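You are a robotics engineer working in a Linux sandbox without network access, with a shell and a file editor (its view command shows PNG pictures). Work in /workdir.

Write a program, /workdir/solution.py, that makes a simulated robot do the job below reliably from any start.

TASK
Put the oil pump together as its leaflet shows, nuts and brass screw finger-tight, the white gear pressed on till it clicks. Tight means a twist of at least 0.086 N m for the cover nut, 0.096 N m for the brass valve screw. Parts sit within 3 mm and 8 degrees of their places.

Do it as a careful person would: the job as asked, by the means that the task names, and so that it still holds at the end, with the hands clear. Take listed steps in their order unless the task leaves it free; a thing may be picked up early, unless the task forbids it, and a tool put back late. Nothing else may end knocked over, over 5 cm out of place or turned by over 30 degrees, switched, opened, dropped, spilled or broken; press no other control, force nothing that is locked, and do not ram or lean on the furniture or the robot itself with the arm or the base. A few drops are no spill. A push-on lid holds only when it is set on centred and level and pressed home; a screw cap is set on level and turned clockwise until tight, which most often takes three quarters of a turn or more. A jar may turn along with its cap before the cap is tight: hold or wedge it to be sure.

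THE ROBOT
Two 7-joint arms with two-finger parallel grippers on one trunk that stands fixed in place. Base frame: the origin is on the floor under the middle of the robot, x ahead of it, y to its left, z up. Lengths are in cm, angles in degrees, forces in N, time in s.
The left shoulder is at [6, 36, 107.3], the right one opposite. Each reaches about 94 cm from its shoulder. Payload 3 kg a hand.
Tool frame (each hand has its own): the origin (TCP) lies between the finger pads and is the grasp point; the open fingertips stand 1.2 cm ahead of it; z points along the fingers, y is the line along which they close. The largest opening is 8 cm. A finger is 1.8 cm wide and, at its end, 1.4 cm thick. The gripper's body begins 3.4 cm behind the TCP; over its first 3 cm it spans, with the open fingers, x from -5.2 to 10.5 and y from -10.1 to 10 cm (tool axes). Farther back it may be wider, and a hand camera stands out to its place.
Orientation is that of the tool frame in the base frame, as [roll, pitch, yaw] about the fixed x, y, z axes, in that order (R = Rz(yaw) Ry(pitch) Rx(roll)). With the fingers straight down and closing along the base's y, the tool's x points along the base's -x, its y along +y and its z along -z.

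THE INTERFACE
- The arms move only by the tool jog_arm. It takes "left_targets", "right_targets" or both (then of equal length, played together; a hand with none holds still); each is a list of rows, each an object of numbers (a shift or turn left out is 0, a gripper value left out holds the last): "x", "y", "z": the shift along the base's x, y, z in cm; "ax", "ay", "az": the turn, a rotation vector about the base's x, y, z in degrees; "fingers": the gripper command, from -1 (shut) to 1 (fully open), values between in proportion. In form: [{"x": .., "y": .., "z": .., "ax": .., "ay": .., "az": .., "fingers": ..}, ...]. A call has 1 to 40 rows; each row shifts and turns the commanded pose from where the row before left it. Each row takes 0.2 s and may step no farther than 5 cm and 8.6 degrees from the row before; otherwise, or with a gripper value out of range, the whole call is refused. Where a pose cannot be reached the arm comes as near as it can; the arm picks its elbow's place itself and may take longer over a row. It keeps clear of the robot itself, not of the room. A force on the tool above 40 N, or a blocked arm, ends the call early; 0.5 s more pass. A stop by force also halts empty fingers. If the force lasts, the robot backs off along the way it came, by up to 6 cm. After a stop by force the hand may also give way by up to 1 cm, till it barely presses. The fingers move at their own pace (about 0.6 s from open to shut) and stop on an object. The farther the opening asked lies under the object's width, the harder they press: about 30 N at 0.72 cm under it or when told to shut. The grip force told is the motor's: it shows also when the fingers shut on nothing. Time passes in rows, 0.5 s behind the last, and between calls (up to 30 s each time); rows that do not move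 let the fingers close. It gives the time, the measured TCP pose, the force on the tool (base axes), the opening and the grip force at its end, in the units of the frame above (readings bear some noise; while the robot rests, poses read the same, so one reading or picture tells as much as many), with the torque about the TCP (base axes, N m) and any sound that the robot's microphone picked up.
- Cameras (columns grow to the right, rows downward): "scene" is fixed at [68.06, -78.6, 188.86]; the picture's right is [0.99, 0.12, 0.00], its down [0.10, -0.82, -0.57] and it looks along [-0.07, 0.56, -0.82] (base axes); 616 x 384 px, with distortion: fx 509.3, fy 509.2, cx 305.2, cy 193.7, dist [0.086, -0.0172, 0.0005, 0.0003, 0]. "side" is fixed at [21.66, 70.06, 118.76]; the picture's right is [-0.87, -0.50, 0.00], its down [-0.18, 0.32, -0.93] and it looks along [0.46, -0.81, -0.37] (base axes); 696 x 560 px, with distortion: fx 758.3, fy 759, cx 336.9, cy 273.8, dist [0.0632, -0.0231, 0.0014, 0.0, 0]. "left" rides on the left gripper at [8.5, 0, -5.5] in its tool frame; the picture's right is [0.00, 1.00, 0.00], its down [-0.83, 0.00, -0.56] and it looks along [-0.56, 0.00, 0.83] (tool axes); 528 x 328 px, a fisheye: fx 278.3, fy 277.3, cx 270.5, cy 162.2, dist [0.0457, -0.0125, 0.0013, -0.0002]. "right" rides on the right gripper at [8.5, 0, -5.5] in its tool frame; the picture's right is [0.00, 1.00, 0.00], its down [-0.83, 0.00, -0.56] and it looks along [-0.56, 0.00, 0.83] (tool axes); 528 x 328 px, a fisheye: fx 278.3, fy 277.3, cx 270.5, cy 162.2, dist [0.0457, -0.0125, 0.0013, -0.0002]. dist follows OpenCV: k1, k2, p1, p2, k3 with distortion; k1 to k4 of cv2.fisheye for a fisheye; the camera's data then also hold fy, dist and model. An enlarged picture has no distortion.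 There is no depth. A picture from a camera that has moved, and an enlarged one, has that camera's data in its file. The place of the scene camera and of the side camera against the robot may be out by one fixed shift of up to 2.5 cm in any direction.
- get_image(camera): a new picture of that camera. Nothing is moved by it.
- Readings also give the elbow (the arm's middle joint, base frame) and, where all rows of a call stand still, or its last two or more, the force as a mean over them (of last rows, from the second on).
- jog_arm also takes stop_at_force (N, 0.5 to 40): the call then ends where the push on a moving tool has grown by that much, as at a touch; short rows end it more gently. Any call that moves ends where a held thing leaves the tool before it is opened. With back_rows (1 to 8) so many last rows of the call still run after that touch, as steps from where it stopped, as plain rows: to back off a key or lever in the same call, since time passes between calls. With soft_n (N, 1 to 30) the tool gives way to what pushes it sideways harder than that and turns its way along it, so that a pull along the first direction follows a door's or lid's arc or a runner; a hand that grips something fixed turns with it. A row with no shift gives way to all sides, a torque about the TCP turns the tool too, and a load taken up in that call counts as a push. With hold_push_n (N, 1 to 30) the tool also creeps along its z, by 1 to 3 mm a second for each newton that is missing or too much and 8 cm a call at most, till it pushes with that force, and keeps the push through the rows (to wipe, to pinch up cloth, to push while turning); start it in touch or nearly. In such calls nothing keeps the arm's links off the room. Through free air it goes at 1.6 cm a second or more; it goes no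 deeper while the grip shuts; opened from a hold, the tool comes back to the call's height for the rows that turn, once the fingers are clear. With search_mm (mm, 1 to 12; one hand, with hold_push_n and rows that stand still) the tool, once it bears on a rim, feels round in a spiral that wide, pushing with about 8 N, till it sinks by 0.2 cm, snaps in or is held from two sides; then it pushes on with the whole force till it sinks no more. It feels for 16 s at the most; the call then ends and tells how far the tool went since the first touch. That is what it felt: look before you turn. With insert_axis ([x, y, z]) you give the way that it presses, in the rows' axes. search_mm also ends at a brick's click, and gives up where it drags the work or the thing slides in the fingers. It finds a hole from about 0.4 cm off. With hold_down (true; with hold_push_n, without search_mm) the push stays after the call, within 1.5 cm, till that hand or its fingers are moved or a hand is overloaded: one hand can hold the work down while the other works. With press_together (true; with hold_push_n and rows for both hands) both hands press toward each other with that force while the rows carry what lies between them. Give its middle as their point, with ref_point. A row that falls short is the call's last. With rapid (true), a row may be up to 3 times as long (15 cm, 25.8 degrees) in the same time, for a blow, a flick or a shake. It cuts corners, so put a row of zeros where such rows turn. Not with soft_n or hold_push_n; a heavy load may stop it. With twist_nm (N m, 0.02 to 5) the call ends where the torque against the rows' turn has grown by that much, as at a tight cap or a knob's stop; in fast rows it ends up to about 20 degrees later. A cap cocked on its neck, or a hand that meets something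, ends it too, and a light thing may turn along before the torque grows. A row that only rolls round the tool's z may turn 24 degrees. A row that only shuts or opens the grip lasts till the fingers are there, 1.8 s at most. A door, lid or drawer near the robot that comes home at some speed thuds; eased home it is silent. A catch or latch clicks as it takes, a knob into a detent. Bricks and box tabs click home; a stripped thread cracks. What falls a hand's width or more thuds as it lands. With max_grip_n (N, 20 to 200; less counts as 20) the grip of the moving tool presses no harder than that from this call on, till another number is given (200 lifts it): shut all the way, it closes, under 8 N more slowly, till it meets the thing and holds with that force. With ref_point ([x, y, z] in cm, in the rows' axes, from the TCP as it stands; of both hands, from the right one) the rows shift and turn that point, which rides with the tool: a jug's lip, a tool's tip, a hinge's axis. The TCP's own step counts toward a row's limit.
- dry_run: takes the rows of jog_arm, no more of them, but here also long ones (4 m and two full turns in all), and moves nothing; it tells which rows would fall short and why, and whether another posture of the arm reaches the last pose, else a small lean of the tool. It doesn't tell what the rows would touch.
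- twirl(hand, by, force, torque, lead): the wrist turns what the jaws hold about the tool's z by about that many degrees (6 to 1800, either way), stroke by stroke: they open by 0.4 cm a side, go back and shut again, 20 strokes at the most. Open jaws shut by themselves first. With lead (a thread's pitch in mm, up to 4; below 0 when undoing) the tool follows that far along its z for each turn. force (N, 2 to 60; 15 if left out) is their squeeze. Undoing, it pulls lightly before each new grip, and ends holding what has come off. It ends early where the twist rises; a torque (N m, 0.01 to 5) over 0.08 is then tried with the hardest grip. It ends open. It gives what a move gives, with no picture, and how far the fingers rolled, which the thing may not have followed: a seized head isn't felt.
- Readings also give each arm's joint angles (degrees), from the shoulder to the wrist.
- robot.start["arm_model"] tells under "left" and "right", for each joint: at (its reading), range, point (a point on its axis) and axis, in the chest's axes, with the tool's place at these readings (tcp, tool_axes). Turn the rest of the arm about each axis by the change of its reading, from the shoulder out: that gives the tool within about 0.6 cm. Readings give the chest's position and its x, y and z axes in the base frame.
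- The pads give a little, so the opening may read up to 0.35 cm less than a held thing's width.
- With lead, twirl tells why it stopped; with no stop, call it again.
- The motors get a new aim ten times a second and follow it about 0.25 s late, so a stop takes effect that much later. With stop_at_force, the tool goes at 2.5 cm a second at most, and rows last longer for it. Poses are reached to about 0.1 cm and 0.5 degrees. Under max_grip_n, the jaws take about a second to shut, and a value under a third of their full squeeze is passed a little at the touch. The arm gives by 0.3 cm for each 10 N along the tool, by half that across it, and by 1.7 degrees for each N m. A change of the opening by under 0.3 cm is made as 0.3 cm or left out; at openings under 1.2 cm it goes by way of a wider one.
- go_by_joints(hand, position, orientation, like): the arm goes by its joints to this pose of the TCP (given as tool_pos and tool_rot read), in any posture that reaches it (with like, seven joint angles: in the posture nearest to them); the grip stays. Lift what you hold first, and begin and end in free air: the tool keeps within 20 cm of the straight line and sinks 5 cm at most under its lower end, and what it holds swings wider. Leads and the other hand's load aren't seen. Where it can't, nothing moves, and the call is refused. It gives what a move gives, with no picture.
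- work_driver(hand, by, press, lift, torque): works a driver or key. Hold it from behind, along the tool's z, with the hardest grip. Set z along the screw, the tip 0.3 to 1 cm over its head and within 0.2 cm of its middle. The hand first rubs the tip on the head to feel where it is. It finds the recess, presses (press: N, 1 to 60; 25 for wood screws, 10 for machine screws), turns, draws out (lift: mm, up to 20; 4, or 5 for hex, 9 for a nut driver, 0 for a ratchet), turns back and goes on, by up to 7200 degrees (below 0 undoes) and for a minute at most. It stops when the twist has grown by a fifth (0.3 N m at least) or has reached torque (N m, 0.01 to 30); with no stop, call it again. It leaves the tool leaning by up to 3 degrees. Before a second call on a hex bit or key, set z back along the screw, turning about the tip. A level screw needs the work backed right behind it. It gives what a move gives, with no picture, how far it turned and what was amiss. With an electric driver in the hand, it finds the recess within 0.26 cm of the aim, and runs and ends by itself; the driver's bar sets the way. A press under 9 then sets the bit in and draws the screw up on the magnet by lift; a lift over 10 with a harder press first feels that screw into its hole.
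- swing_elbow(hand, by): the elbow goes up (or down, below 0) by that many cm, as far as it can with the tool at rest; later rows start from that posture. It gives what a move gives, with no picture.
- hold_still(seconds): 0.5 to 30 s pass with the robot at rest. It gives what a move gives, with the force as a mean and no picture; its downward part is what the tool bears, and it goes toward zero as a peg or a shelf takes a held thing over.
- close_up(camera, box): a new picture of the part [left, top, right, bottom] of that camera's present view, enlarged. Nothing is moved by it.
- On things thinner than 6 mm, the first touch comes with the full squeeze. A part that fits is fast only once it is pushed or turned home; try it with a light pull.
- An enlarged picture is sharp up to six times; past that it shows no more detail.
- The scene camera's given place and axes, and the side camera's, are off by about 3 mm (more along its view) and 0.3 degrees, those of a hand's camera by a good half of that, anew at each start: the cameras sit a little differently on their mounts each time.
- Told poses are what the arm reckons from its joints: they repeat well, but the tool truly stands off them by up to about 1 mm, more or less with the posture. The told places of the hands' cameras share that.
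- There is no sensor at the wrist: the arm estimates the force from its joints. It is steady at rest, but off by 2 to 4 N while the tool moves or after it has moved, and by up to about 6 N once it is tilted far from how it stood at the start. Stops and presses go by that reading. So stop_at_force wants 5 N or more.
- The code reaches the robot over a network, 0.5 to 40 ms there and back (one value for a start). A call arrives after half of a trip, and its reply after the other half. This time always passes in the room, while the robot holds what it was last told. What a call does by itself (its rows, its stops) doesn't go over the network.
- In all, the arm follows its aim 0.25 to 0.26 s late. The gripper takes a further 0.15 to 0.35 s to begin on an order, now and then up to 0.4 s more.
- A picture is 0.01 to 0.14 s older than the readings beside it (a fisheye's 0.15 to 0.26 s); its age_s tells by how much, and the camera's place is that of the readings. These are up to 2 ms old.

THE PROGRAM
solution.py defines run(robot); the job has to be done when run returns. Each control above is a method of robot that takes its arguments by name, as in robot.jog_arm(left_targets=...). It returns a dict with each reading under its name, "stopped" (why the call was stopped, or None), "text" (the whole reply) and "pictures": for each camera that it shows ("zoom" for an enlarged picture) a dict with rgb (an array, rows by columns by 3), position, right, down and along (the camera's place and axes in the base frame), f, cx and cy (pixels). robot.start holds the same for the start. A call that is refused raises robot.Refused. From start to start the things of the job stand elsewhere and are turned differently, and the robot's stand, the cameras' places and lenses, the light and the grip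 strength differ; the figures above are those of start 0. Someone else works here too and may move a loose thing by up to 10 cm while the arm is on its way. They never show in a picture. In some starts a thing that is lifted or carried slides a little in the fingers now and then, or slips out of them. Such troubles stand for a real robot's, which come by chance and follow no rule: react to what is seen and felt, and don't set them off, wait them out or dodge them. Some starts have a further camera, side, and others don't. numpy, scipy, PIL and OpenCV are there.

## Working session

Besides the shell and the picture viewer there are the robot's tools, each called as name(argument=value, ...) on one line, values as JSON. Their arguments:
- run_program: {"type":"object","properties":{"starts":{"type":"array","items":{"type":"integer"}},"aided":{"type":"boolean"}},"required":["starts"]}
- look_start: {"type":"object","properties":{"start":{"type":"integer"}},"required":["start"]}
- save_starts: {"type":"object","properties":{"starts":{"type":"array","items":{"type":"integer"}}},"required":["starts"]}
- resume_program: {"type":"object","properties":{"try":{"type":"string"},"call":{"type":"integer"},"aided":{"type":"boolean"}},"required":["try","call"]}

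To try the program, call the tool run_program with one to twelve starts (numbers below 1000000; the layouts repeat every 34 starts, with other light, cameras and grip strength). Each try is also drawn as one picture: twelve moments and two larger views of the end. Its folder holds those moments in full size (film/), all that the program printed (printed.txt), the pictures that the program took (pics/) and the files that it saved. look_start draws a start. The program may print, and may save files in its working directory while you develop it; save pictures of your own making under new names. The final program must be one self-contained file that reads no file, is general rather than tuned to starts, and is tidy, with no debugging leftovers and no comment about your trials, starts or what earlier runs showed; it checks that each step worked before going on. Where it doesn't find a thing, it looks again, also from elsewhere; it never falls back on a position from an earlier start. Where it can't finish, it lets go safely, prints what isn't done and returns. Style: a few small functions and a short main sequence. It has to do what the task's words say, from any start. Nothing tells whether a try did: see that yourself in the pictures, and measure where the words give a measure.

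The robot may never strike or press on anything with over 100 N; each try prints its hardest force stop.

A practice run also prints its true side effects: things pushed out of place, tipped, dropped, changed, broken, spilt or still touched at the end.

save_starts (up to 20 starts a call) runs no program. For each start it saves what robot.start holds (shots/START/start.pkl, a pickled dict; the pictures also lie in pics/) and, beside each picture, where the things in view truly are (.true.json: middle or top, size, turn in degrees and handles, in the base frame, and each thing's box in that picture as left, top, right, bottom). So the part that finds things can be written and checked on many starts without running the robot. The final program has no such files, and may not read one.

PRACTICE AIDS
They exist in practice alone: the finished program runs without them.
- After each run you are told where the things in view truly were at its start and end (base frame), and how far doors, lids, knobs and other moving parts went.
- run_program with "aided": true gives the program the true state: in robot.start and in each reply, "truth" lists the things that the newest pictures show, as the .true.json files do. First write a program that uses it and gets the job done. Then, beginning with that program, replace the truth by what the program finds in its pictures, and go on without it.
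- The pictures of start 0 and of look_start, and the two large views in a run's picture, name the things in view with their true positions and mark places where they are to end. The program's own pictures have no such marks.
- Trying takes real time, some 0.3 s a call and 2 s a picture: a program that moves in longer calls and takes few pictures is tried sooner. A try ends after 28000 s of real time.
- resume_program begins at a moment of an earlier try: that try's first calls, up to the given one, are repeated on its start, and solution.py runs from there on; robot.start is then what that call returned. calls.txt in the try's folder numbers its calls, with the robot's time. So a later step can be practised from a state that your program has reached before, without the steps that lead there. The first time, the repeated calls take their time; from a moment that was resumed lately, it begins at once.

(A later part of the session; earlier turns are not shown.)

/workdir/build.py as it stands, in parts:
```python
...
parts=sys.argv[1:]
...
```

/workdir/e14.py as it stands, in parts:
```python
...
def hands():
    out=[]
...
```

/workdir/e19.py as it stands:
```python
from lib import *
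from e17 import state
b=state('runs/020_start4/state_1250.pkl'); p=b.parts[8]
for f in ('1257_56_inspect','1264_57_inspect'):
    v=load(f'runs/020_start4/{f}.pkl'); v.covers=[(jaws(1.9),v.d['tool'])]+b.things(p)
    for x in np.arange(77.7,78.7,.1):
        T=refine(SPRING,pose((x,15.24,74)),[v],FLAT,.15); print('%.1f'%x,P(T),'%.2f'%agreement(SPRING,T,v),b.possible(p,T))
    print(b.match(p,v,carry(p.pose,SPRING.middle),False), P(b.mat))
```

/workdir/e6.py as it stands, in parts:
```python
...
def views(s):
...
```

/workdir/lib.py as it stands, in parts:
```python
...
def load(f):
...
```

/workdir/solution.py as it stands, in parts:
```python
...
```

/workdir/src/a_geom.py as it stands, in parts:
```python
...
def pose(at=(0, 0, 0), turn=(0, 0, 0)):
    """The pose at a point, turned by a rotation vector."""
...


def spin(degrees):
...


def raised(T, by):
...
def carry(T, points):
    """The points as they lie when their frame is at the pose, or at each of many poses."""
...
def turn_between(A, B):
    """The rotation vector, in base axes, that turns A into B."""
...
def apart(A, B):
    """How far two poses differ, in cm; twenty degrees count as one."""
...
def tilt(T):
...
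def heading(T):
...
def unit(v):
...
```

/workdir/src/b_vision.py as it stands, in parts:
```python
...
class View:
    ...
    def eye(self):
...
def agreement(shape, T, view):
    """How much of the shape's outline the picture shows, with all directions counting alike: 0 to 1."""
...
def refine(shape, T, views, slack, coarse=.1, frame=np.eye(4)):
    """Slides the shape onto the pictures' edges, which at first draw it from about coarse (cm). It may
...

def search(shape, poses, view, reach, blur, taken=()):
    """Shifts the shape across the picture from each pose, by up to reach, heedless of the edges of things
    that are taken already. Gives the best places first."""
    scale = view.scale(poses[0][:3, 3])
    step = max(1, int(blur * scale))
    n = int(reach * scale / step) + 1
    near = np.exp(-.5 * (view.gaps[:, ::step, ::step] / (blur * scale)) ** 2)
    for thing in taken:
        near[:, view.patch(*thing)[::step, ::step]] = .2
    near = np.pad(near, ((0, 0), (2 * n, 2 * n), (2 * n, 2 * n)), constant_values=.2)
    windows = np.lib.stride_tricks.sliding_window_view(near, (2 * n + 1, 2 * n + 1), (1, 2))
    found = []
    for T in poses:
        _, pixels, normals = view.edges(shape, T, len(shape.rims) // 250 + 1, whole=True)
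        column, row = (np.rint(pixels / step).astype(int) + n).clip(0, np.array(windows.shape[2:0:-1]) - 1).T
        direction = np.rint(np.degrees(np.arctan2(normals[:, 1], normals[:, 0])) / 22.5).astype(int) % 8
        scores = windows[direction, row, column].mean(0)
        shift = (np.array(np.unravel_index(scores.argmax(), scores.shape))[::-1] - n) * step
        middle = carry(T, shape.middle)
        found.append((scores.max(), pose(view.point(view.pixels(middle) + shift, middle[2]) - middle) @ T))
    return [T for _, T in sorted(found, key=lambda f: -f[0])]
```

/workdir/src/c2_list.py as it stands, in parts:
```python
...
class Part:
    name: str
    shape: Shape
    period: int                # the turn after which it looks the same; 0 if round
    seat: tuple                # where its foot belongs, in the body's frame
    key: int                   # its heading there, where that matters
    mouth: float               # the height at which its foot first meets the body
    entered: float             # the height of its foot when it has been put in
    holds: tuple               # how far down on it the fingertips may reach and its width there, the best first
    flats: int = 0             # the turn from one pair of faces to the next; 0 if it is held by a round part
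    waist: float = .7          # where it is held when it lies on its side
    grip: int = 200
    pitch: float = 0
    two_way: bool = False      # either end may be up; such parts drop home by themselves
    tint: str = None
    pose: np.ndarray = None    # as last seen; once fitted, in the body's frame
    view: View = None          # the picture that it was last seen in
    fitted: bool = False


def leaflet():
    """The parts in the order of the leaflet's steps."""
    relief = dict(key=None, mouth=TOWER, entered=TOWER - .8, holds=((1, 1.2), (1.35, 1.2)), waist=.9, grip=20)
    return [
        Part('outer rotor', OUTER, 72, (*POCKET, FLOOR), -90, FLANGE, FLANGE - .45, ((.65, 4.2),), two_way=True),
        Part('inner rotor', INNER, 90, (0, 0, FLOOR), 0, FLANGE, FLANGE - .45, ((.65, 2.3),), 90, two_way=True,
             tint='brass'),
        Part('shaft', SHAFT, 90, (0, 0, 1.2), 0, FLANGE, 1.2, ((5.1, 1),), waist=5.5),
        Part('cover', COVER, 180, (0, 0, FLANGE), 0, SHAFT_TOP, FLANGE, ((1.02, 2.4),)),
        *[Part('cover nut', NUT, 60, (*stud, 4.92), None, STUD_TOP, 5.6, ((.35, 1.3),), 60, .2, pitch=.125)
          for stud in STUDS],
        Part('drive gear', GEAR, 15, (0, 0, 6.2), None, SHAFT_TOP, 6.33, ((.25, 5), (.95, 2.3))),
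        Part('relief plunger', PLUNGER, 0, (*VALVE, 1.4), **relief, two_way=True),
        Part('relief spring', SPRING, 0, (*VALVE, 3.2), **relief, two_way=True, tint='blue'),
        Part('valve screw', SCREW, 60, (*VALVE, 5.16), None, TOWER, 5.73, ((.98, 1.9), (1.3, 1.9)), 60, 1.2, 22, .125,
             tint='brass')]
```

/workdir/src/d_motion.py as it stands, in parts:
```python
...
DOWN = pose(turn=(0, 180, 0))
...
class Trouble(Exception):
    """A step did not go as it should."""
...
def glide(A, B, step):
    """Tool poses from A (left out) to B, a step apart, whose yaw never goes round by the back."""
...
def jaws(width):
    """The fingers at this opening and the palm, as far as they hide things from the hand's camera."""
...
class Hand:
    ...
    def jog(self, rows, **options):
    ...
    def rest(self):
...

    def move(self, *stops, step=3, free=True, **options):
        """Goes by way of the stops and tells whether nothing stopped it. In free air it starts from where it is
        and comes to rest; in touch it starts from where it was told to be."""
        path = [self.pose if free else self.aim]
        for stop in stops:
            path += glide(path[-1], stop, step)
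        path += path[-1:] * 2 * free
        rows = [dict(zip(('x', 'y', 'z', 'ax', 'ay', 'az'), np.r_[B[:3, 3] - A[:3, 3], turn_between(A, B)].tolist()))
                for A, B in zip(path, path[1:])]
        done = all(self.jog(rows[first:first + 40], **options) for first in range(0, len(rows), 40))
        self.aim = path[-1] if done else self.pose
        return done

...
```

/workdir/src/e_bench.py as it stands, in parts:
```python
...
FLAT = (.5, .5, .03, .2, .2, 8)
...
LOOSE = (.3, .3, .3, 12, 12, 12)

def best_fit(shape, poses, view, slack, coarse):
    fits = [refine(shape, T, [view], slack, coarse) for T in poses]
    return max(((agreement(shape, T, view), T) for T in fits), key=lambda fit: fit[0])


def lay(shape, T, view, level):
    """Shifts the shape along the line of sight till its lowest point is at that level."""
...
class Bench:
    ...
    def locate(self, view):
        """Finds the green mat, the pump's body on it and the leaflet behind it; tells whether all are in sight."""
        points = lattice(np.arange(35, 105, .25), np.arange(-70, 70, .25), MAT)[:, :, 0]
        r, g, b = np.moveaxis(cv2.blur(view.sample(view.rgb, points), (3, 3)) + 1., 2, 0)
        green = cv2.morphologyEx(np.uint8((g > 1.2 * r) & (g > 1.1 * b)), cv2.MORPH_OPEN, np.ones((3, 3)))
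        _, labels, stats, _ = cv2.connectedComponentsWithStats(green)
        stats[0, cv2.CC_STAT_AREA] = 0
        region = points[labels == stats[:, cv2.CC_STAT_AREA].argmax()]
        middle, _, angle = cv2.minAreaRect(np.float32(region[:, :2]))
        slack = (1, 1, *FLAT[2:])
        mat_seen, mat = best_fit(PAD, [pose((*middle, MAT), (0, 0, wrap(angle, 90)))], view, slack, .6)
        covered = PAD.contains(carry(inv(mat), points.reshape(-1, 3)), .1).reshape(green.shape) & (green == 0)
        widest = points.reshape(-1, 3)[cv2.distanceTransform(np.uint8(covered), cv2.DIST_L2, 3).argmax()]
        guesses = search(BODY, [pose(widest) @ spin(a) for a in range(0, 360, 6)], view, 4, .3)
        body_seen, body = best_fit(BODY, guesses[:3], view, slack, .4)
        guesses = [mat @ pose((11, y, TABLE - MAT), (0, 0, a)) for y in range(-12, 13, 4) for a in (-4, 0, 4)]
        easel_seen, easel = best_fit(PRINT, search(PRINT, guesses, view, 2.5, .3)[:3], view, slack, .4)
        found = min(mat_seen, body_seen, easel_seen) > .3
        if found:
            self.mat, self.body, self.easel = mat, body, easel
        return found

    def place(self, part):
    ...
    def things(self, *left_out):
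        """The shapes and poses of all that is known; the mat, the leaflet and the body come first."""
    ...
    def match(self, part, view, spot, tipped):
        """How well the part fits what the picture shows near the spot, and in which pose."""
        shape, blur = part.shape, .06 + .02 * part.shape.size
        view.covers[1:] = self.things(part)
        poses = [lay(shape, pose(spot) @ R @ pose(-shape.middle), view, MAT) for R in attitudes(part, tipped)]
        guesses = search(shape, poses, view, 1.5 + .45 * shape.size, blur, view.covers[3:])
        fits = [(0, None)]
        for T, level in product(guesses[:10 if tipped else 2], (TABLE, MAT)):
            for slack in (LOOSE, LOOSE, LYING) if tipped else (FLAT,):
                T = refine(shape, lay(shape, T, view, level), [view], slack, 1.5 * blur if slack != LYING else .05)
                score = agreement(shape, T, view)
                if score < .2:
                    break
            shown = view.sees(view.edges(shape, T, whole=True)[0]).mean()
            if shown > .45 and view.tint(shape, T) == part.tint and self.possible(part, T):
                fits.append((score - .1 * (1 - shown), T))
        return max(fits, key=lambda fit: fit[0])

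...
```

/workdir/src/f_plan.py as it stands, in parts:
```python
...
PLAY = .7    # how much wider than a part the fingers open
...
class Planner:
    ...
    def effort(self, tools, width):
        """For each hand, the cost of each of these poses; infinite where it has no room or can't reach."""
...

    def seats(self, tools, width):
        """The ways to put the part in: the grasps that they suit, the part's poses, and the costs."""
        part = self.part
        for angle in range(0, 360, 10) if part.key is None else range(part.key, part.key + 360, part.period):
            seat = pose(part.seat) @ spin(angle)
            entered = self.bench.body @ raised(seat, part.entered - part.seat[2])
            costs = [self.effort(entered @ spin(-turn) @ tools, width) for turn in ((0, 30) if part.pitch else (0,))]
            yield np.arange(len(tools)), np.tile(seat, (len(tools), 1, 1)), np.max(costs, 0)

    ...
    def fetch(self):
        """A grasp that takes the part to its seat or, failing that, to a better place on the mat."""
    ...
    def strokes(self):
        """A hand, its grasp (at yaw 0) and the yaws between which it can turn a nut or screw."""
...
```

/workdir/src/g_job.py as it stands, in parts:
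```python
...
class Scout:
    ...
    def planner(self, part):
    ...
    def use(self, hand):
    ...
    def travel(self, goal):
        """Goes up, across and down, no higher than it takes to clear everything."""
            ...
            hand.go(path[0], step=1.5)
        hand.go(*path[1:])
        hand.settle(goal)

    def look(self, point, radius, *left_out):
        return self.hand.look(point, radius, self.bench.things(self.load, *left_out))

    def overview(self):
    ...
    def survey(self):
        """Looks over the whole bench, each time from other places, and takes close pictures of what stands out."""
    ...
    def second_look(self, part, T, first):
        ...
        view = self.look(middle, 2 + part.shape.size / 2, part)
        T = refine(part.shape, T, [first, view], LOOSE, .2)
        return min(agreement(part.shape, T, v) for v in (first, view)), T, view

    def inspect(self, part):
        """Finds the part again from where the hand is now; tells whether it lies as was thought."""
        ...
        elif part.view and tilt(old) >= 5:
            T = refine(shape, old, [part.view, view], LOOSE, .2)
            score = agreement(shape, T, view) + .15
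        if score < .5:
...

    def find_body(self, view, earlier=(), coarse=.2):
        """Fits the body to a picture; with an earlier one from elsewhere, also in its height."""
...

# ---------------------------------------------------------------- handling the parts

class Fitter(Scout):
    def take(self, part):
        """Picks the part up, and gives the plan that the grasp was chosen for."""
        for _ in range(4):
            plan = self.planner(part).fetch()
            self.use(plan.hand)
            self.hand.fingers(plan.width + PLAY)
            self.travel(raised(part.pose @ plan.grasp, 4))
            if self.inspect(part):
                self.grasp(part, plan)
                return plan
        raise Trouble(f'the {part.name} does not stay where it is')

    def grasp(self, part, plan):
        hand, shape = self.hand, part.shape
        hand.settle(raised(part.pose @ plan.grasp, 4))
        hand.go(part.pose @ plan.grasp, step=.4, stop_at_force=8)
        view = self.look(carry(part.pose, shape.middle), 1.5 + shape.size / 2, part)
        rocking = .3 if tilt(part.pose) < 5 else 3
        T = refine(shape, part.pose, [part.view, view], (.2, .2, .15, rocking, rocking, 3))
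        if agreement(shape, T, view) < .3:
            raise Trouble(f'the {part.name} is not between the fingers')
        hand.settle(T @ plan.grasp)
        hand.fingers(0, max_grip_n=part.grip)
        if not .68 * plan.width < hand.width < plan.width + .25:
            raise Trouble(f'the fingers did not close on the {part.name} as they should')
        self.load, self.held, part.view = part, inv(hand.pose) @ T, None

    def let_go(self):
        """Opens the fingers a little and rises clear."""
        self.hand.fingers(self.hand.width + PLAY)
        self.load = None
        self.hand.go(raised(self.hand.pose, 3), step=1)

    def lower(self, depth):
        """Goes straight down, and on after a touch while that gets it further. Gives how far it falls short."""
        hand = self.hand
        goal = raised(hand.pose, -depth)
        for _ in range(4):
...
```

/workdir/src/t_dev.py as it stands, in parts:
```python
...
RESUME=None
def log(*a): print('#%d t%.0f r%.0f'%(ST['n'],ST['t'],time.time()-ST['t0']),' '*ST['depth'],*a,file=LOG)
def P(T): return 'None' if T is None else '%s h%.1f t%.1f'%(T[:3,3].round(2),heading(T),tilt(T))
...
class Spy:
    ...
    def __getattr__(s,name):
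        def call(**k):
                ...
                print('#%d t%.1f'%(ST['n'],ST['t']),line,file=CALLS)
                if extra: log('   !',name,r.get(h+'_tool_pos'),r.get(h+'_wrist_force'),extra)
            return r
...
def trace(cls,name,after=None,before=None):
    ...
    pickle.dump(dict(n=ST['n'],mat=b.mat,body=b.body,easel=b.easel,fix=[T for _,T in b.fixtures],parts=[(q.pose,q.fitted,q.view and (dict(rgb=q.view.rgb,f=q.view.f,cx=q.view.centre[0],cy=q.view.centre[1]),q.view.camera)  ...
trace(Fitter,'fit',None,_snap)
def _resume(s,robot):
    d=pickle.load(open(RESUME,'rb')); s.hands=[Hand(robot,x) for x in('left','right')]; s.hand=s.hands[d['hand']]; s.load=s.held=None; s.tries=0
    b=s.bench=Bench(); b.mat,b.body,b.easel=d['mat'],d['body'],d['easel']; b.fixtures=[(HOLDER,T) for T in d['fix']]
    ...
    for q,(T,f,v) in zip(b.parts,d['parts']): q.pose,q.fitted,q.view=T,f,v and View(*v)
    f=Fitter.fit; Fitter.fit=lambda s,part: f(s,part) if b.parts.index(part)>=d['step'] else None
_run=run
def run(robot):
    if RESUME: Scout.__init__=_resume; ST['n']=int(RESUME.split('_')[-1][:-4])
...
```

```bash
cd /workdir && cat runs/022_start4/log.txt
```

```text
 {'x': 2, 'y': 1.5, 'z': -2} 8 [70.9, -11.29, 91.26] [180.0, 0.0, -180.0] [16.2, 35.4, 5.6, 91.6, -4.0, 53.3, 23.1]
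 {'x': 0.02} 3 [70.89, -11.29, 91.27] [180.0, 0.0, -180.0] [16.2, 35.3, 5.6, 91.6, -4.0, 53.3, 23.1]
 {'x': 0.02} 3 [71.0, -11.31, 91.25] [180.0, 0.0, -180.0] [16.2, 35.5, 5.5, 91.3, -4.0, 53.4, 23.1]
 {'x': 0.02} 3 [71.0, -11.31, 91.25] [180.0, 0.0, -180.0] [16.2, 35.5, 5.5, 91.3, -4.0, 53.4, 23.1]
 {'x': 0.02} 3 [71.0, -11.31, 91.25] [180.0, 0.0, -180.0] [16.2, 35.5, 5.5, 91.3, -4.0, 53.4, 23.1]
 {'x': 0.02} 3 [71.0, -11.31, 91.25] [180.0, 0.0, -180.0] [16.2, 35.5, 5.5, 91.3, -4.0, 53.4, 23.1]
 {'x': 0.02} 3 [71.0, -11.31, 91.25] [180.0, 0.0, -180.0] [16.2, 35.5, 5.5, 91.3, -4.0, 53.4, 23.1]
 {'x': 0.02} 3 [71.08, -11.33, 91.27] [180.0, 0.0, -180.0] [16.2, 35.6, 5.5, 91.1, -4.0, 53.5, 23.0]
 {'x': 0.02} 3 [71.08, -11.33, 91.28] [180.0, 0.0, -180.0] [16.2, 35.6, 5.5, 91.1, -4.0, 53.5, 23.0]
 {'x': 0.02} 3 [71.08, -11.33, 91.28] [180.0, 0.0, -180.0] [16.2, 35.6, 5.5, 91.1, -4.0, 53.5, 23.0]
 {'x': 0.02} 3 [71.08, -11.33, 91.28] [180.0, 0.0, -180.0] [16.2, 35.6, 5.5, 91.1, -4.0, 53.5, 23.0]
 {'x': 0.02} 3 [71.08, -11.33, 91.28] [180.0, 0.0, -180.0] [16.2, 35.6, 5.5, 91.1, -4.0, 53.5, 23.0]
 {'x': 0.02} 3 [71.18, -11.38, 91.25] [180.0, 0.0, -180.0] [16.1, 35.8, 5.5, 90.8, -4.0, 53.6, 23.0]
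 {'y': -0.03} 3 [71.18, -11.37, 91.26] [180.0, 0.0, -180.0] [16.1, 35.8, 5.5, 90.8, -4.0, 53.6, 23.0]
 {'y': -0.03} 3 [71.18, -11.37, 91.26] [180.0, 0.0, -180.0] [16.1, 35.8, 5.5, 90.8, -4.0, 53.6, 23.0]
 {'y': -0.03} 3 [71.18, -11.37, 91.26] [180.0, 0.0, -180.0] [16.1, 35.8, 5.5, 90.8, -4.0, 53.6, 23.0]
 {'y': -0.03} 3 [71.15, -11.47, 91.26] [180.0, 0.0, -180.0] [16.1, 35.7, 5.5, 91.0, -4.0, 53.5, 22.9]
 {'y': -0.03} 3 [71.15, -11.47, 91.26] [180.0, 0.0, -180.0] [16.1, 35.7, 5.5, 91.0, -4.0, 53.5, 22.9]
 {'y': -0.03} 3 [71.15, -11.47, 91.26] [180.0, 0.0, -180.0] [16.1, 35.7, 5.5, 91.0, -4.0, 53.5, 22.9]
 {'y': -0.03} 3 [71.14, -11.55, 91.28] [180.0, 0.0, -180.0] [16.0, 35.6, 5.5, 91.2, -4.0, 53.5, 22.8]
 {'y': -0.03} 3 [71.13, -11.54, 91.27] [180.0, 0.0, -180.0] [16.0, 35.6, 5.5, 91.2, -4.0, 53.5, 22.8]
 {'y': -0.03} 3 [71.14, -11.54, 91.28] [180.0, 0.0, -180.0] [16.0, 35.6, 5.5, 91.2, -4.0, 53.5, 22.8]
 {'y': -0.03} 3 [71.14, -11.54, 91.28] [180.0, 0.0, -180.0] [16.0, 35.6, 5.5, 91.2, -4.0, 53.5, 22.8]
 {'y': -0.03} 3 [71.19, -11.64, 91.24] [180.0, 0.0, -180.0] [15.9, 35.6, 5.5, 91.1, -4.0, 53.5, 22.7]
 {'y': -0.03} 3 [71.19, -11.64, 91.25] [180.0, 0.0, -180.0] [15.9, 35.6, 5.5, 91.1, -4.0, 53.5, 22.7]
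 {'az': 0.1} 3 [71.19, -11.64, 91.24] [180.0, 0.0, -180.0] [15.9, 35.6, 5.5, 91.1, -4.0, 53.5, 22.7]
 {'az': 0.1} 3 [71.2, -11.64, 91.25] [180.0, 0.0, -180.0] [15.9, 35.6, 5.5, 91.1, -4.0, 53.5, 22.7]
 {'az': 0.1} 3 [71.2, -11.64, 91.25] [180.0, 0.0, -180.0] [15.9, 35.6, 5.5, 91.1, -4.0, 53.5, 22.7]
 {'az': 0.1} 3 [71.2, -11.64, 91.24] [180.0, 0.0, -179.5] [15.8, 35.6, 5.6, 91.1, -4.0, 53.5, 22.2]
 {'az': 0.1} 3 [71.2, -11.64, 91.25] [180.0, 0.0, -179.5] [15.9, 35.6, 5.6, 91.1, -4.0, 53.5, 22.2]
 {'az': 0.1} 3 [71.19, -11.64, 91.24] [180.0, 0.0, -179.5] [15.9, 35.6, 5.6, 91.1, -4.0, 53.5, 22.2]
 {'az': 0.1} 3 [71.2, -11.64, 91.24] [180.0, 0.0, -179.5] [15.9, 35.6, 5.6, 91.1, -4.0, 53.5, 22.2]
 {'az': 0.1} 3 [71.2, -11.64, 91.24] [180.0, 0.0, -179.5] [15.9, 35.6, 5.6, 91.1, -4.0, 53.5, 22.2]
 {'az': 0.1} 3 [71.2, -11.64, 91.24] [180.0, 0.0, -179.0] [15.8, 35.6, 5.6, 91.1, -4.1, 53.5, 21.8]
 {'az': 0.1} 3 [71.2, -11.64, 91.25] [180.0, 0.0, -179.0] [15.8, 35.6, 5.6, 91.1, -4.1, 53.5, 21.8]
 {'ay': 0.15} 3 [71.2, -11.64, 91.24] [180.0, 0.0, -179.0] [15.8, 35.6, 5.6, 91.1, -4.1, 53.5, 21.8]
 {'ay': 0.15} 3 [71.2, -11.64, 91.24] [180.0, 0.0, -179.0] [15.8, 35.6, 5.6, 91.1, -4.1, 53.5, 21.8]
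 {'ay': 0.15} 3 [71.2, -11.64, 91.24] [179.9, -0.5, -179.0] [15.6, 35.9, 5.8, 90.6, -3.8, 54.1, 21.5]
 {'ay': 0.15} 3 [71.21, -11.65, 91.24] [179.9, -0.5, -179.0] [15.6, 35.8, 5.8, 90.6, -3.8, 54.1, 21.5]
 {'ay': 0.15} 3 [71.21, -11.64, 91.24] [179.9, -0.5, -179.0] [15.6, 35.8, 5.8, 90.6, -3.8, 54.1, 21.5]
 {'ay': 0.15} 3 [71.12, -11.66, 91.27] [179.7, -1.0, -179.0] [15.5, 35.9, 5.9, 90.4, -3.5, 54.7, 21.4]
 {'ay': 0.15} 3 [71.12, -11.65, 91.27] [179.7, -1.0, -179.0] [15.5, 35.9, 5.9, 90.4, -3.5, 54.7, 21.4]
 {'ay': 0.15} 3 [71.12, -11.65, 91.27] [179.7, -1.0, -179.0] [15.5, 35.9, 5.9, 90.4, -3.5, 54.7, 21.4]
hop {'z': 0.5, 'x': 0.02} 4 [71.19, -11.67, 91.21] [179.7, -1.0, -179.0] [15.5, 36.0, 5.9, 90.3, -3.5, 54.7, 21.3]
hop {'z': 0.5, 'x': 0.02} 4 [71.18, -11.67, 91.28] [179.7, -1.0, -179.0] [15.5, 36.0, 5.9, 90.2, -3.5, 54.8, 21.3]
hop {'z': 0.5, 'x': 0.02} 4 [71.2, -11.66, 91.27] [179.7, -1.0, -179.0] [15.5, 36.1, 5.9, 90.2, -3.5, 54.8, 21.3]
hop {'z': 0.5, 'x': 0.02} 4 [71.21, -11.66, 91.24] [179.7, -1.0, -179.0] [15.5, 36.1, 5.9, 90.1, -3.5, 54.8, 21.3]
hop {'z': 0.5, 'x': 0.02} 4 [71.22, -11.66, 91.29] [179.7, -1.0, -179.0] [15.5, 36.1, 5.9, 90.1, -3.5, 54.9, 21.3]
hop {'z': 0.5, 'x': 0.02} 4 [71.26, -11.73, 91.26] [179.7, -1.0, -179.0] [15.5, 36.2, 5.9, 90.0, -3.5, 54.9, 21.3]
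hop {'z': 0.5, 'x': 0.02} 4 [71.28, -11.72, 91.26] [179.7, -1.0, -179.0] [15.5, 36.2, 5.9, 89.9, -3.5, 54.9, 21.3]
hop {'z': 0.5, 'x': 0.02} 4 [71.28, -11.73, 91.26] [179.7, -1.0, -179.0] [15.5, 36.2, 5.9, 90.0, -3.5, 54.9, 21.3]
hop {'z': 0.5, 'x': 0.02} 4 [71.29, -11.72, 91.27] [179.7, -1.0, -179.0] [15.5, 36.2, 5.9, 89.9, -3.5, 54.9, 21.3]
hop {'z': 0.5, 'x': 0.02} 4 [71.37, -11.69, 91.26] [179.7, -1.0, -179.0] [15.5, 36.3, 5.8, 89.8, -3.5, 55.0, 21.2]
down {'z': -0.33} 3 [71.36, -11.68, 90.96] [179.7, -1.0, -179.0] [15.5, 36.6, 5.8, 89.8, -3.5, 54.7, 21.2]
down {'z': -0.33} 3 [71.37, -11.7, 90.63] [179.7, -1.0, -179.0] [15.5, 36.8, 5.8, 89.9, -3.6, 54.3, 21.3]
down {'z': -0.33} 3 [71.37, -11.69, 90.25] [179.7, -1.0, -179.0] [15.5, 37.2, 5.8, 89.9, -3.6, 54.0, 21.3]
down {'z': -0.33} 3 [71.38, -11.69, 89.94] [179.7, -1.0, -179.0] [15.5, 37.4, 5.7, 90.0, -3.6, 53.7, 21.3]
down {'z': -0.33} 3 [71.41, -11.68, 89.62] [179.7, -1.0, -179.0] [15.6, 37.7, 5.7, 90.0, -3.6, 53.3, 21.3]
down {'z': -0.33} 3 [71.4, -11.71, 89.33] [179.7, -1.0, -179.0] [15.6, 38.0, 5.7, 90.0, -3.7, 53.0, 21.3]
down {'z': -0.33} 3 [71.42, -11.68, 88.94] [179.7, -1.0, -179.0] [15.6, 38.3, 5.7, 90.1, -3.7, 52.7, 21.3]
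down {'z': -0.33} 3 [71.41, -11.7, 88.6] [179.7, -1.0, -179.0] [15.6, 38.6, 5.6, 90.1, -3.7, 52.4, 21.3]
down {'z': -0.33} 3 [71.41, -11.7, 88.33] [179.7, -1.0, -179.0] [15.6, 38.8, 5.6, 90.1, -3.7, 52.1, 21.3]
down {'z': -0.33} 3 [71.35, -11.71, 87.93] [179.7, -1.0, -179.0] [15.6, 39.1, 5.6, 90.3, -3.8, 51.6, 21.4]
up {'z': 0.77} 3 [71.34, -11.7, 88.67] [179.7, -1.0, -179.0] [15.6, 38.4, 5.6, 90.3, -3.7, 52.3, 21.3]
up {'z': 0.77} 3 [71.36, -11.63, 89.49] [179.7, -1.0, -179.0] [15.6, 37.8, 5.7, 90.0, -3.6, 53.2, 21.3]
up {'z': 0.77} 3 [71.35, -11.64, 90.22] [179.7, -1.0, -179.0] [15.6, 37.2, 5.7, 89.9, -3.6, 53.9, 21.3]
up {'z': 0.77} 3 [71.35, -11.64, 91.05] [179.7, -1.0, -179.0] [15.6, 36.5, 5.8, 89.8, -3.5, 54.7, 21.3]
up {'z': 0.77} 3 [71.34, -11.67, 91.82] [179.7, -1.0, -179.0] [15.5, 35.9, 5.8, 89.7, -3.4, 55.5, 21.2]
up {'z': 0.77} 3 [71.31, -11.66, 92.57] [179.7, -1.0, -179.0] [15.5, 35.3, 5.9, 89.5, -3.4, 56.3, 21.2]
```

```bash
cd /workdir && grep -l twirl src*/* runs/*/solution.py 2>/dev/null | head -20; grep -h -A2 twirl runs/*/calls.txt | head -30; grep -h -i "twirl\|strokes" runs/0{0,1}*/printed.txt runs/0{0,1}*/log.txt 2>/dev/null | cut -c1-420 | head -20
```

```text
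runs/009_start4/solution.py
149 163.2 s twirl
150 163.3 s close_up
151 190.8 s twirl
152 190.9 s close_up
153 218.5 s twirl
154 218.5 s close_up
155 246.6 s twirl
156 246.6 s close_up
--
149 163.2 s twirl
150 163.3 s close_up
151 190.8 s twirl
152 190.9 s close_up
153 218.5 s twirl
154 218.5 s close_up
155 246.6 s twirl
156 246.6 s close_up
157 246.7 s get_image
--
149 163.2 s twirl
150 163.3 s close_up
151 190.8 s twirl
152 190.9 s close_up
153 218.5 s twirl
154 218.5 s close_up
155 246.6 s twirl
156 246.6 s close_up
157 246.7 s get_image
--
149 163.2 s twirl
   #3 twirl t=163.2 {'hand': 'right', 'by': 360, 'force': 15, 'torque': 0.12, 'lead': 1.25} [67.1, -9.17, 82.25] [-3.3, -0.4, -0.4] [-0.06, -0.34, 0.09] 2.18 ['fingers rolled: 360.0', 'strokes: 3'] ['fingers rolled', 'strokes']
strokes: 3
   #5 twirl t=190.8 {'hand': 'right', 'by': 360, 'force': 15, 'torque': 0.12, 'lead': 1.25} [67.12, -9.21, 82.14] [-0.9, -1.8, -0.6] [0.09, -0.1, 0.02] 2.18 ['fingers rolled: 360.0', 'strokes: 3'] ['fingers rolled', 'strokes']
strokes: 3
   #7 twirl t=218.5 {'hand': 'right', 'by': 360, 'force': 15, 'torque': 0.12, 'lead': 1.25} [67.09, -9.2, 82.05] [-2.1, -0.1, 0.0] [-0.05, -0.09, 0.0] 2.14 ['fingers rolled: 360.0', 'strokes: 3'] ['fingers rolled', 'strokes']
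strokes: 3
   #9 twirl t=246.6 {'hand': 'right', 'by': 360, 'force': 15, 'torque': 0.12, 'lead': 1.25} [67.12, -9.17, 82.1] [-0.8, 1.2, 1.4] [-0.17, -0.12, -0.03] 2.14 ['fingers rolled: 360.0', 'strokes: 3'] ['fingers rolled', 'strokes']
strokes: 3
```

```bash
cd /workdir && cp -r src src_old3 && python3 - <<'E'
import re
def sub(f,a,b,n=1):
    s=open('src/'+f).read(); assert s.count(a)>=1,(f,a); open('src/'+f,'w').write(s.replace(a,b) if n==0 else s.replace(a,b,n))
# vision
sub('b_vision.py','''def search(shape''','''def best_fit(shape, poses, views, slack, coarse=.1, frame=np.eye(4)):
    """The best score and pose reached from any of the poses. As one ring is easily taken for the next, it
    also tries from just above and below in the last picture."""
    def best(starts, blur, bonus):
        fits = [refine(shape, T, views, slack, blur, frame) for T in starts]
        return max(((np.mean([agreement(shape, T, v) for v in views]) + bonus, T) for T in fits), key=lambda f: f[0])

    first = best(poses, coarse, 0)
    down, normal = views[-1].camera[:3, 1], frame[:3, 2]
    shift = .18 * unit(down - normal * (normal @ down))
    return max(first, best([poses[0], pose(shift) @ first[1], pose(-shift) @ first[1]], .04, -.03), key=lambda f: f[0])


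def search(shape''')
sub('e_bench.py','''def best_fit(shape, poses, view, slack, coarse):
    fits = [refine(shape, T, [view], slack, coarse) for T in poses]
    return max(((agreement(shape, T, view), T) for T in fits), key=lambda fit: fit[0])


''','')
sub('e_bench.py','90)))], view, slack, .6)','90)))], [view], slack, .6)')
sub('e_bench.py','guesses[:3], view, slack','guesses[:3], [view], slack')
sub('e_bench.py','.3)[:3], view, slack','.3)[:3], [view], slack')
sub('e_bench.py','''                if score < .2:
                    break
''','''                if score < .2:
                    break
            if score > .3 and not tipped:
                score, T = best_fit(shape, [T], [view], FLAT, .04)
''')
# motion
s=open('src/d_motion.py').read()
a=s.index('    def move(self'); b=s.index('    def look(self')
s=s[:a]+'''    def move(self, *stops, step=3, free=True, opening=None, **options):
        """Sets the fingers to the opening, goes by way of the stops and tells whether nothing stopped it. In free air
        it starts from where it is and comes to rest; in touch it starts from where it was told to be."""
        path = [self.pose if free else self.aim]
        for stop in stops:
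            path += glide(path[-1], stop, step)
        path += path[-1:] * 2 * free
        rows = [dict(zip(('x', 'y', 'z', 'ax', 'ay', 'az'), np.r_[B[:3, 3] - A[:3, 3], turn_between(A, B)].tolist()))
                for A, B in zip(path, path[1:])]
        if opening is not None:
            rows.insert(0, {'fingers': min(opening, 8) / 4 - 1})
        done = all(self.jog(rows[first:first + 40], **options) for first in range(0, len(rows), 40))
        self.aim = path[-1] if done else self.pose
        return done

    def go(self, *stops, **options):
        """A move that nothing should stop."""
        if not self.move(*stops, **options):
            raise Trouble(f'the {self.side} hand was stopped: {self.reply["stopped"]}')

    def fingers(self, opening, **options):
        self.move(free=False, opening=opening, **options)

    def settle(self, goal, within):
        """Goes to a nearby pose exactly. The arm moves in whole millimetres, so each try comes in from above."""
        for _ in range(4):
            miss = self.pose[:3, 3] - goal[:3, 3]
            if np.hypot(*miss[:2]) < within and abs(miss[2]) < .1 and np.linalg.norm(turn_between(self.pose, goal)) < .6:
                return
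            self.go(*[raised(goal, .3)] * bool(miss[2] < .25), goal, step=.8)
        if apart(self.pose, goal) > .3:
            raise Trouble(f'the {self.side} hand falls short of its goal')

'''+s[b:]
open('src/d_motion.py','w').write(s)
# plan
sub('f_plan.py','''    def seats(self''','''    def allows(self, plan):
        """Whether the grasp still has room, now that the part has been seen better."""
        self.margin = 2
        return np.isfinite(self.effort(self.part.pose @ plan.grasp[None], plan.width)[self.hands.index(plan.hand), 0])

    def seats(self''')
sub('c2_list.py',"GEAR, 15, (0, 0, 6.2)","GEAR, 15, (0, 0, 6.08)")
sub('c2_list.py',"(0, 0, FLANGE), 0, SHAFT_TOP, FLANGE","(0, 0, FLANGE), 0, STUD_TOP, FLANGE")
sub('c2_list.py',"# the height at which its foot first meets the body","# the height of its foot where it meets its close fit")
sub('c2_list.py',"(*stud, 4.92)","(*stud, 4.9)")

s=open('src/g_job.py').read()
s=s.replace('''        hand.go(*path[1:])
        hand.settle(goal)
''','''        hand.go(*path[1:], *[goal] * bool(apart(path[-1], goal) > .1))
        if apart(hand.pose, goal) > .5:
            raise Trouble(f'the {hand.side} hand falls short of its goal')
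''')
s=s.replace('''        T = refine(part.shape, T, [first, view], LOOSE, .2)
''','''        T = best_fit(part.shape, [T], [first, view], LOOSE, .2)[1]
''')
s=s.replace('''            T = refine(shape, old, [part.view, view], LOOSE, .2)
''','''            T = best_fit(shape, [old], [part.view, view], LOOSE, .2)[1]
''')
a=s.index('# ---------------------------------------------------------------- handling')
s=s[:a]+'''# ---------------------------------------------------------------- handling the parts

class Fitter(Scout):
    def take(self, part):
        """Picks the part up, and gives the plan that the grasp was chosen for."""
        for _ in range(4):
            plan = self.planner(part).fetch()
            self.use(plan.hand)
            self.hand.fingers(plan.width + PLAY)
            self.travel(raised(part.pose @ plan.grasp, 4))
            if self.inspect(part) and self.planner(part).allows(plan):
                self.grasp(part, plan)
                return plan
        raise Trouble(f'the {part.name} does not stay where it is')

    def grasp(self, part, plan):
        hand, shape, tool = self.hand, part.shape, part.pose @ plan.grasp
        hand.go(raised(tool, 3), step=1)
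        touched = not hand.move(tool, step=.4, stop_at_force=8)
        if hand.pose[2, 3] > tool[2, 3] + .35:
            raise Trouble(f'something is in the way of the {part.name}')
        view = self.look(carry(part.pose, shape.middle), 1.5 + shape.size / 2, part)
        rocking = .3 if tilt(part.pose) < 5 else 3
        T = best_fit(shape, [part.pose], [part.view, view], (.2, .2, .15, rocking, rocking, 3))[1]
        if agreement(shape, T, view) < .3:
            raise Trouble(f'the {part.name} is not between the fingers')
        tool = T @ plan.grasp
        hand.settle(raised(tool, touched * max(hand.pose[2, 3] + .05 - tool[2, 3], 0)), .1)
        hand.fingers(0, max_grip_n=part.grip)
        if not .68 * plan.width < hand.width < plan.width + .25:
            raise Trouble(f'the fingers did not close on the {part.name} as they should')
        self.load, self.held, part.pose, part.view = part, inv(hand.pose) @ T, T, None
        hand.go(raised(hand.pose, 2.5), step=1)

    def let_go(self):
        """Opens the fingers a little and rises clear."""
        self.load = None
        self.hand.go(raised(self.hand.pose, 3), step=1, opening=self.hand.width + PLAY)

    def lower(self, depth):
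        """Goes straight down, and on after a touch while that gets it further. Gives how far it falls short."""
        hand = self.hand
        level = hand.pose[2, 3] - depth
        for _ in range(5):
            before = hand.pose[2, 3]
            if hand.move(raised(hand.pose, level - before), step=.12, stop_at_force=6) or before - hand.pose[2, 3] < .06:
                break
        return hand.pose[2, 3] - level

    def set_down(self, goal):
        part, hand = self.load, self.hand
        self.travel(raised(goal, 1.5) @ inv(self.held))
        self.lower(1.5)
        T = hand.pose @ self.held
        upright = np.abs(T[2, 2]) > .7
        part.pose = pose((*carry(T, part.shape.middle)[:2], MAT), (0, 0, heading(T))) if upright else T
        self.let_go()

    def watch(self, earlier=()):
        """Sees how the part sits in the hand, and where the body is below it."""
        part, hand = self.load, self.hand
        point = (carry(self.bench.body, (*part.seat[:2], part.mouth)) + hand.pose[:3, 3]) / 2
        view = self.look(point, 5.5)
        score, T = best_fit(part.shape, [hand.pose @ self.held], [view], (.15, .15, .01, 3, 1, 1), .15, view.camera)
        if score < .35:
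            raise Trouble(f'the {part.name} has slipped')
        self.held = inv(hand.pose) @ T
        view.covers.append((part.shape, T))
        self.find_body(view, earlier)
        return view

    def put_in(self, part, seat):
        """Lines the part up over its place by sight and lowers it in."""
        hand, bench = self.hand, self.bench

        def tool(height):
            return bench.body @ raised(seat, part.mouth + height - part.seat[2]) @ inv(self.held)

        for aside in (0, .1, -.1):
            self.travel(tool(3.5))
            above = [self.watch()]
            for height in (1.7, .6):
                hand.go(tool(height), step=.4, stop_at_force=8)
                self.watch(above)
            hand.settle(pose(carry(spin(heading(hand.pose @ DOWN)), (aside, 0, 0))) @ tool(.25), .035)
            beyond = 0 if part.two_way else .3
            if self.lower(part.mouth + .25 - part.entered + beyond) - beyond < .2:
                part.pose, part.fitted = raised(seat, part.entered - part.seat[2]), True
                return
            hand.go(raised(hand.pose, 2), step=.5)
        raise Trouble(f'the {part.name} does not go in')

    def press(self, part):
        """Pushes the part on, a little more each time, till it clicks."""
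        hand, clicked = self.hand, False
        for _ in range(14):
            stopped = not hand.move(raised(hand.aim, -.15), free=False)
            clicked = 'snap' in str(hand.reply.get('heard'))
            if stopped or clicked:
                break
        hand.move(hand.pose, free=False)
        if not clicked:
            raise Trouble(f'the {part.name} does not click')

    def turn(self, part, angle, width):
        """Grips the nut or screw and turns it clockwise along its thread, by small steps when it is nearly home.
        Tells whether it is so tight that it spreads the jaws."""
        hand, body = self.hand, self.bench.body
        nearly = part.pose[2, 3] < part.seat[2] + .1
        for k, step in enumerate(np.diff(np.r_[0:angle - 5:20 if nearly else 360, angle])):
            sunk = raised(part.pose, -min(part.pitch * step / 360, part.pose[2, 3] - part.seat[2])) @ spin(-step)
            hand.go(body @ sunk @ inv(body @ part.pose) @ hand.aim, free=False, opening=None if k else 0,
                    max_grip_n=part.grip)
            part.pose = sunk
            if hand.width < .75 * width:
                raise Trouble(f'the {part.name} is not between the fingers')
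            if nearly and hand.width > width + .08:
                return True
        return False

    def measure(self, part, earlier=()):
        """Sees where the body is and how the part sits in it; tells how well the picture shows it."""
        bench = self.bench
        view = self.look(carry(bench.place(part), part.shape.middle), 5, part)
        covers, view.covers = view.covers, view.covers + [(part.shape, bench.place(part))]
        self.find_body(view, earlier)
        view.covers = covers[:1] + bench.things(part)
        guesses = [bench.body @ raised(part.pose, z - part.pose[2, 3]) @ spin(turned)
                   for z in (part.pose[2, 3], part.seat[2]) for turned in ((0, 20, -20) if part.pitch else (0,))]
        fits = [refine(part.shape, T, [view], (.02, .02, .3, .3, .3, 8)) for T in guesses]
        score, T = max(((agreement(part.shape, T, view), T) for T in fits), key=lambda fit: fit[0])
        seen = inv(bench.body) @ T
        part.pose = pose((*part.seat[:2], seen[2, 3])) @ spin(heading(seen))
        view.covers.append((part.shape, T))
        return score, view

    def tighten(self, part):
        """Turns the nut or screw on, stroke by stroke, till it is tight."""
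        hand, grasp, first, last = self.planner(part).strokes()
        width = part.holds[0][1]

        def start():
            T = self.bench.place(part)
            yaw = first + 4 - (first + 4 - heading(T) - 30) % 60
            return pose(T[:3, 3]) @ spin(yaw) @ grasp, yaw

        self.use(hand)
        hand.fingers(width + PLAY)
        self.travel(raised(start()[0], 4))
        above = self.measure(part)[1]
        hand.go(raised(start()[0], 1.5), step=1)
        self.measure(part, [above])
        hand.go(raised(start()[0], 1.2), start()[0], step=.3, stop_at_force=8)
        for _ in range(9):
            hand.settle(start()[0], .06)
            for _ in range(360 // (first - last)):
                if self.turn(part, start()[1] - last, width):
                    return self.let_go()
                width = min(width, hand.width)
                hand.go(start()[0], free=False, opening=width + PLAY)
            self.measure(part)
        raise Trouble(f'the {part.name} does not get tight')

    def check(self, part):
        """Sees that the part is down on its seat; the plunger and the spring sink out of sight."""
        seen = self.measure(part)[0] > .4
        if seen and part.pose[2, 3] > part.seat[2] + .15:
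            raise Trouble(f'the {part.name} is not down on its seat')
        if not seen and part.shape not in (PLUNGER, SPRING):
            part.pose, part.fitted = None, False
            raise Trouble(f'the {part.name} is not in its place')
        part.pose[2, 3] = part.seat[2]

    def fit(self, part):
        """One try at a step of the leaflet."""
        for _ in range(4):
            if part.fitted:
                break
            if part.pose is None:
                self.survey()
            if part.pose is None:
                raise Trouble(f'the {part.name} is not in sight')
            plan = self.take(part)
            if not plan.direct:
                self.set_down(plan.goal)
                continue
            self.put_in(part, plan.goal)
            if part.shape is GEAR:
                self.press(part)
            if part.pitch:
                self.turn(part, 30, self.hand.width)
            self.let_go()
        if not part.fitted:
            raise Trouble(f'the {part.name} can not be taken so that it goes in')
        if part.pitch:
            self.tighten(part)
        self.check(part)

    def recover(self):
        """Puts back what the hand still holds, lets go and finds the body again."""
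        hand, part = self.hand, self.load
        hand.rest()
        if part and not part.fitted and hand.width > .5:
            hand.go(raised(hand.pose, 3), step=.5)
            self.set_down(part.pose)
        else:
            if part and not part.fitted:
                part.pose = None
            self.let_go()
        self.overview()

    def complete(self, part):
        """Does a step of the leaflet, with new tries after any trouble; tells whether it is done."""
        for self.tries in range(6):
            try:
                if self.tries or self.bench.mat is None:
                    self.recover()
                self.fit(part)
                return True
            except (Trouble, self.hand.robot.Refused) as trouble:
                print(f'{part.name}: {trouble}')
        return False


def run(robot):
    fitter = Fitter(robot)
    undone = list(fitter.bench.parts)
    while undone and fitter.complete(undone[0]):
        undone.pop(0)
    fitter.travel(fitter.hand.home)
    print('Not done: ' + ', '.join(part.name for part in undone) if undone else 'The oil pump is assembled.')
'''
s=s.replace("if self.tries or self.bench.mat is None:","if self.tries:")
open('src/g_job.py','w').write(s)

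s=open('src/t_dev.py').read()
s=s.replace("trace(Fitter,'fit',None,_snap)","trace(Fitter,'fit',None,_snap)\ntrace(Fitter,'recover',None,lambda s:log('RECOVER',s.load and s.load.name,s.hand.width))\ntrace(Fitter,'check'); trace(Fitter,'tighten'); trace(Fitter,'put_in'); trace(Fitter,'take'); trace(Fitter,'set_down',lambda s,r,p,g:log('set down',P(g)))")
s=s.replace("f=Fitter.fit; Fitter.fit=lambda s,part: f(s,part) if b.parts.index(part)>=d['step'] else None","f=Fitter.complete; Fitter.complete=lambda s,part: f(s,part) if b.parts.index(part)>=d['step'] else True")
s=s.replace("_run=run\n","""QUICK=False
if QUICK:
    class _Done(Exception): pass
    _m,_t,_c=Fitter.turn,Fitter.tighten,Fitter.check
    def _turn(s,part,*a):
        r=_m(s,part,*a); part.n=getattr(part,'n',0)+1
        return r or (part.n>3 and part.shape is NUT)
    def _check(s,part):
        if part.shape is NUT: s.measure(part)
        else: _c(s,part)
    Fitter.turn,Fitter.check=_turn,_check
_run=run
""")
s=s.replace("def log(*a):","_print=print\ndef print(*a,**k):\n    if k or 'done' in a[0] or 'assembled' in a[0] or 'Error' in a[0]: _print(*a,**k)\n    else: log('SAYS',a[0][:150])\ndef log(*a):")
s=s.replace("log('   !',name,r.get(h+'_tool_pos'),r.get(h+'_wrist_force'),extra)","log('   !',name,r.get(h+'_tool_pos'),r.get(h+'_wrist_force'),[re.sub('; the commanded.*|the force on the tool changed by as much as was asked','',e) for e in extra])")
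open('src/t_dev.py','w').write(s)
E
cat > mk.sh <<'E'
#!/bin/bash
cd /workdir; python3 build.py a_geom b_vision c_parts c2_list d_motion e_bench f_plan g_job t_dev
[ -n "$1" ] && sed -i "s|^RESUME=None|RESUME='/workdir/$1'|" solution.py
[ -n "$Q" ] && sed -i "s|^QUICK=False|QUICK=True|" solution.py
true
E
python3 e19.py | grep -A4 float; ./mk.sh runs/020_start4/state_1250.pkl; grep -n "^124[4-9]\|^125" runs/020_start4/calls.txt; grep "^#124[5-9]\|^#125" runs/020_start4/moves.txt | cut -c1-50
```

```text
(np.float64(0.6314198531699886), array([[ 0.992, -0.126,  0.   , 78.249],
       [ 0.126,  0.992,  0.001, 15.252],
       [-0.   , -0.001,  1.   , 73.942],
       [ 0.   ,  0.   ,  0.   ,  1.   ]])) [67.32 -9.96 75.19] yaw 0.1 tilt 0.1
77.7 [77.76 15.28 74.  ] yaw -0.1 tilt 0.0 0.41 True
--
(np.float64(0.656106661140716), array([[ 0.997, -0.075,  0.002, 78.209],
       [ 0.075,  0.997,  0.001, 15.24 ],
       [-0.002, -0.   ,  1.   , 73.922],
       [ 0.   ,  0.   ,  0.   ,  1.   ]])) [67.32 -9.96 75.19] yaw 0.1 tilt 0.1
125:125 149.9 s jog_arm
1244:1244 1597.4 s jog_arm
1245:1245 1599.8 s jog_arm
1246:1246 1601.4 s jog_arm
1247:1247 1603.3 s jog_arm
1248:1248 1604.4 s jog_arm
1249:1249 1606.2 s jog_arm
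1250:1250 1606.2 s close_up
1251:1251 1608.4 s jog_arm
1252:1252 1612.6 s jog_arm
1253:1253 1613.7 s jog_arm
1254:1254 1614.9 s jog_arm
1255:1255 1616.0 s jog_arm
1256:1256 1617.2 s jog_arm
1257:1257 1617.2 s close_up
1258:1258 1620.6 s jog_arm
1259:1259 1621.8 s jog_arm
#1245 t1599.8 jog_arm l 13 {'stop_at_force': 6} [7
#1246 t1601.4 jog_arm l 8 {'stop_at_force': 6} [70
#1247 t1603.3 jog_arm l 7 {'stop_at_force': 6} [70
#1248 t1604.4 jog_arm l 1 {} [70.57, -14.02, 82.41
#1249 t1606.2 jog_arm l 6 {} [70.55, -14.0, 85.37]
#1251 t1608.4 jog_arm l 1 {} [70.55, -14.01, 85.37
#1252 t1612.6 jog_arm l 18 {} [77.89, 15.24, 80.99
#1253 t1613.7 jog_arm l 3 {} [77.9, 15.26, 80.55] 
#1254 t1614.9 jog_arm l 3 {} [77.9, 15.27, 80.55] 
#1255 t1616.0 jog_arm l 3 {} [77.91, 15.15, 80.55]
#1256 t1617.2 jog_arm l 3 {} [77.93, 15.27, 80.57]
#1258 t1620.6 jog_arm l 1 {} [77.92, 15.27, 80.57]
#1259 t1621.8 jog_arm l 3 {} [77.77, 15.25, 80.62]
```

```bash
cd /workdir && ./mk.sh
```

```text
(no output)
```

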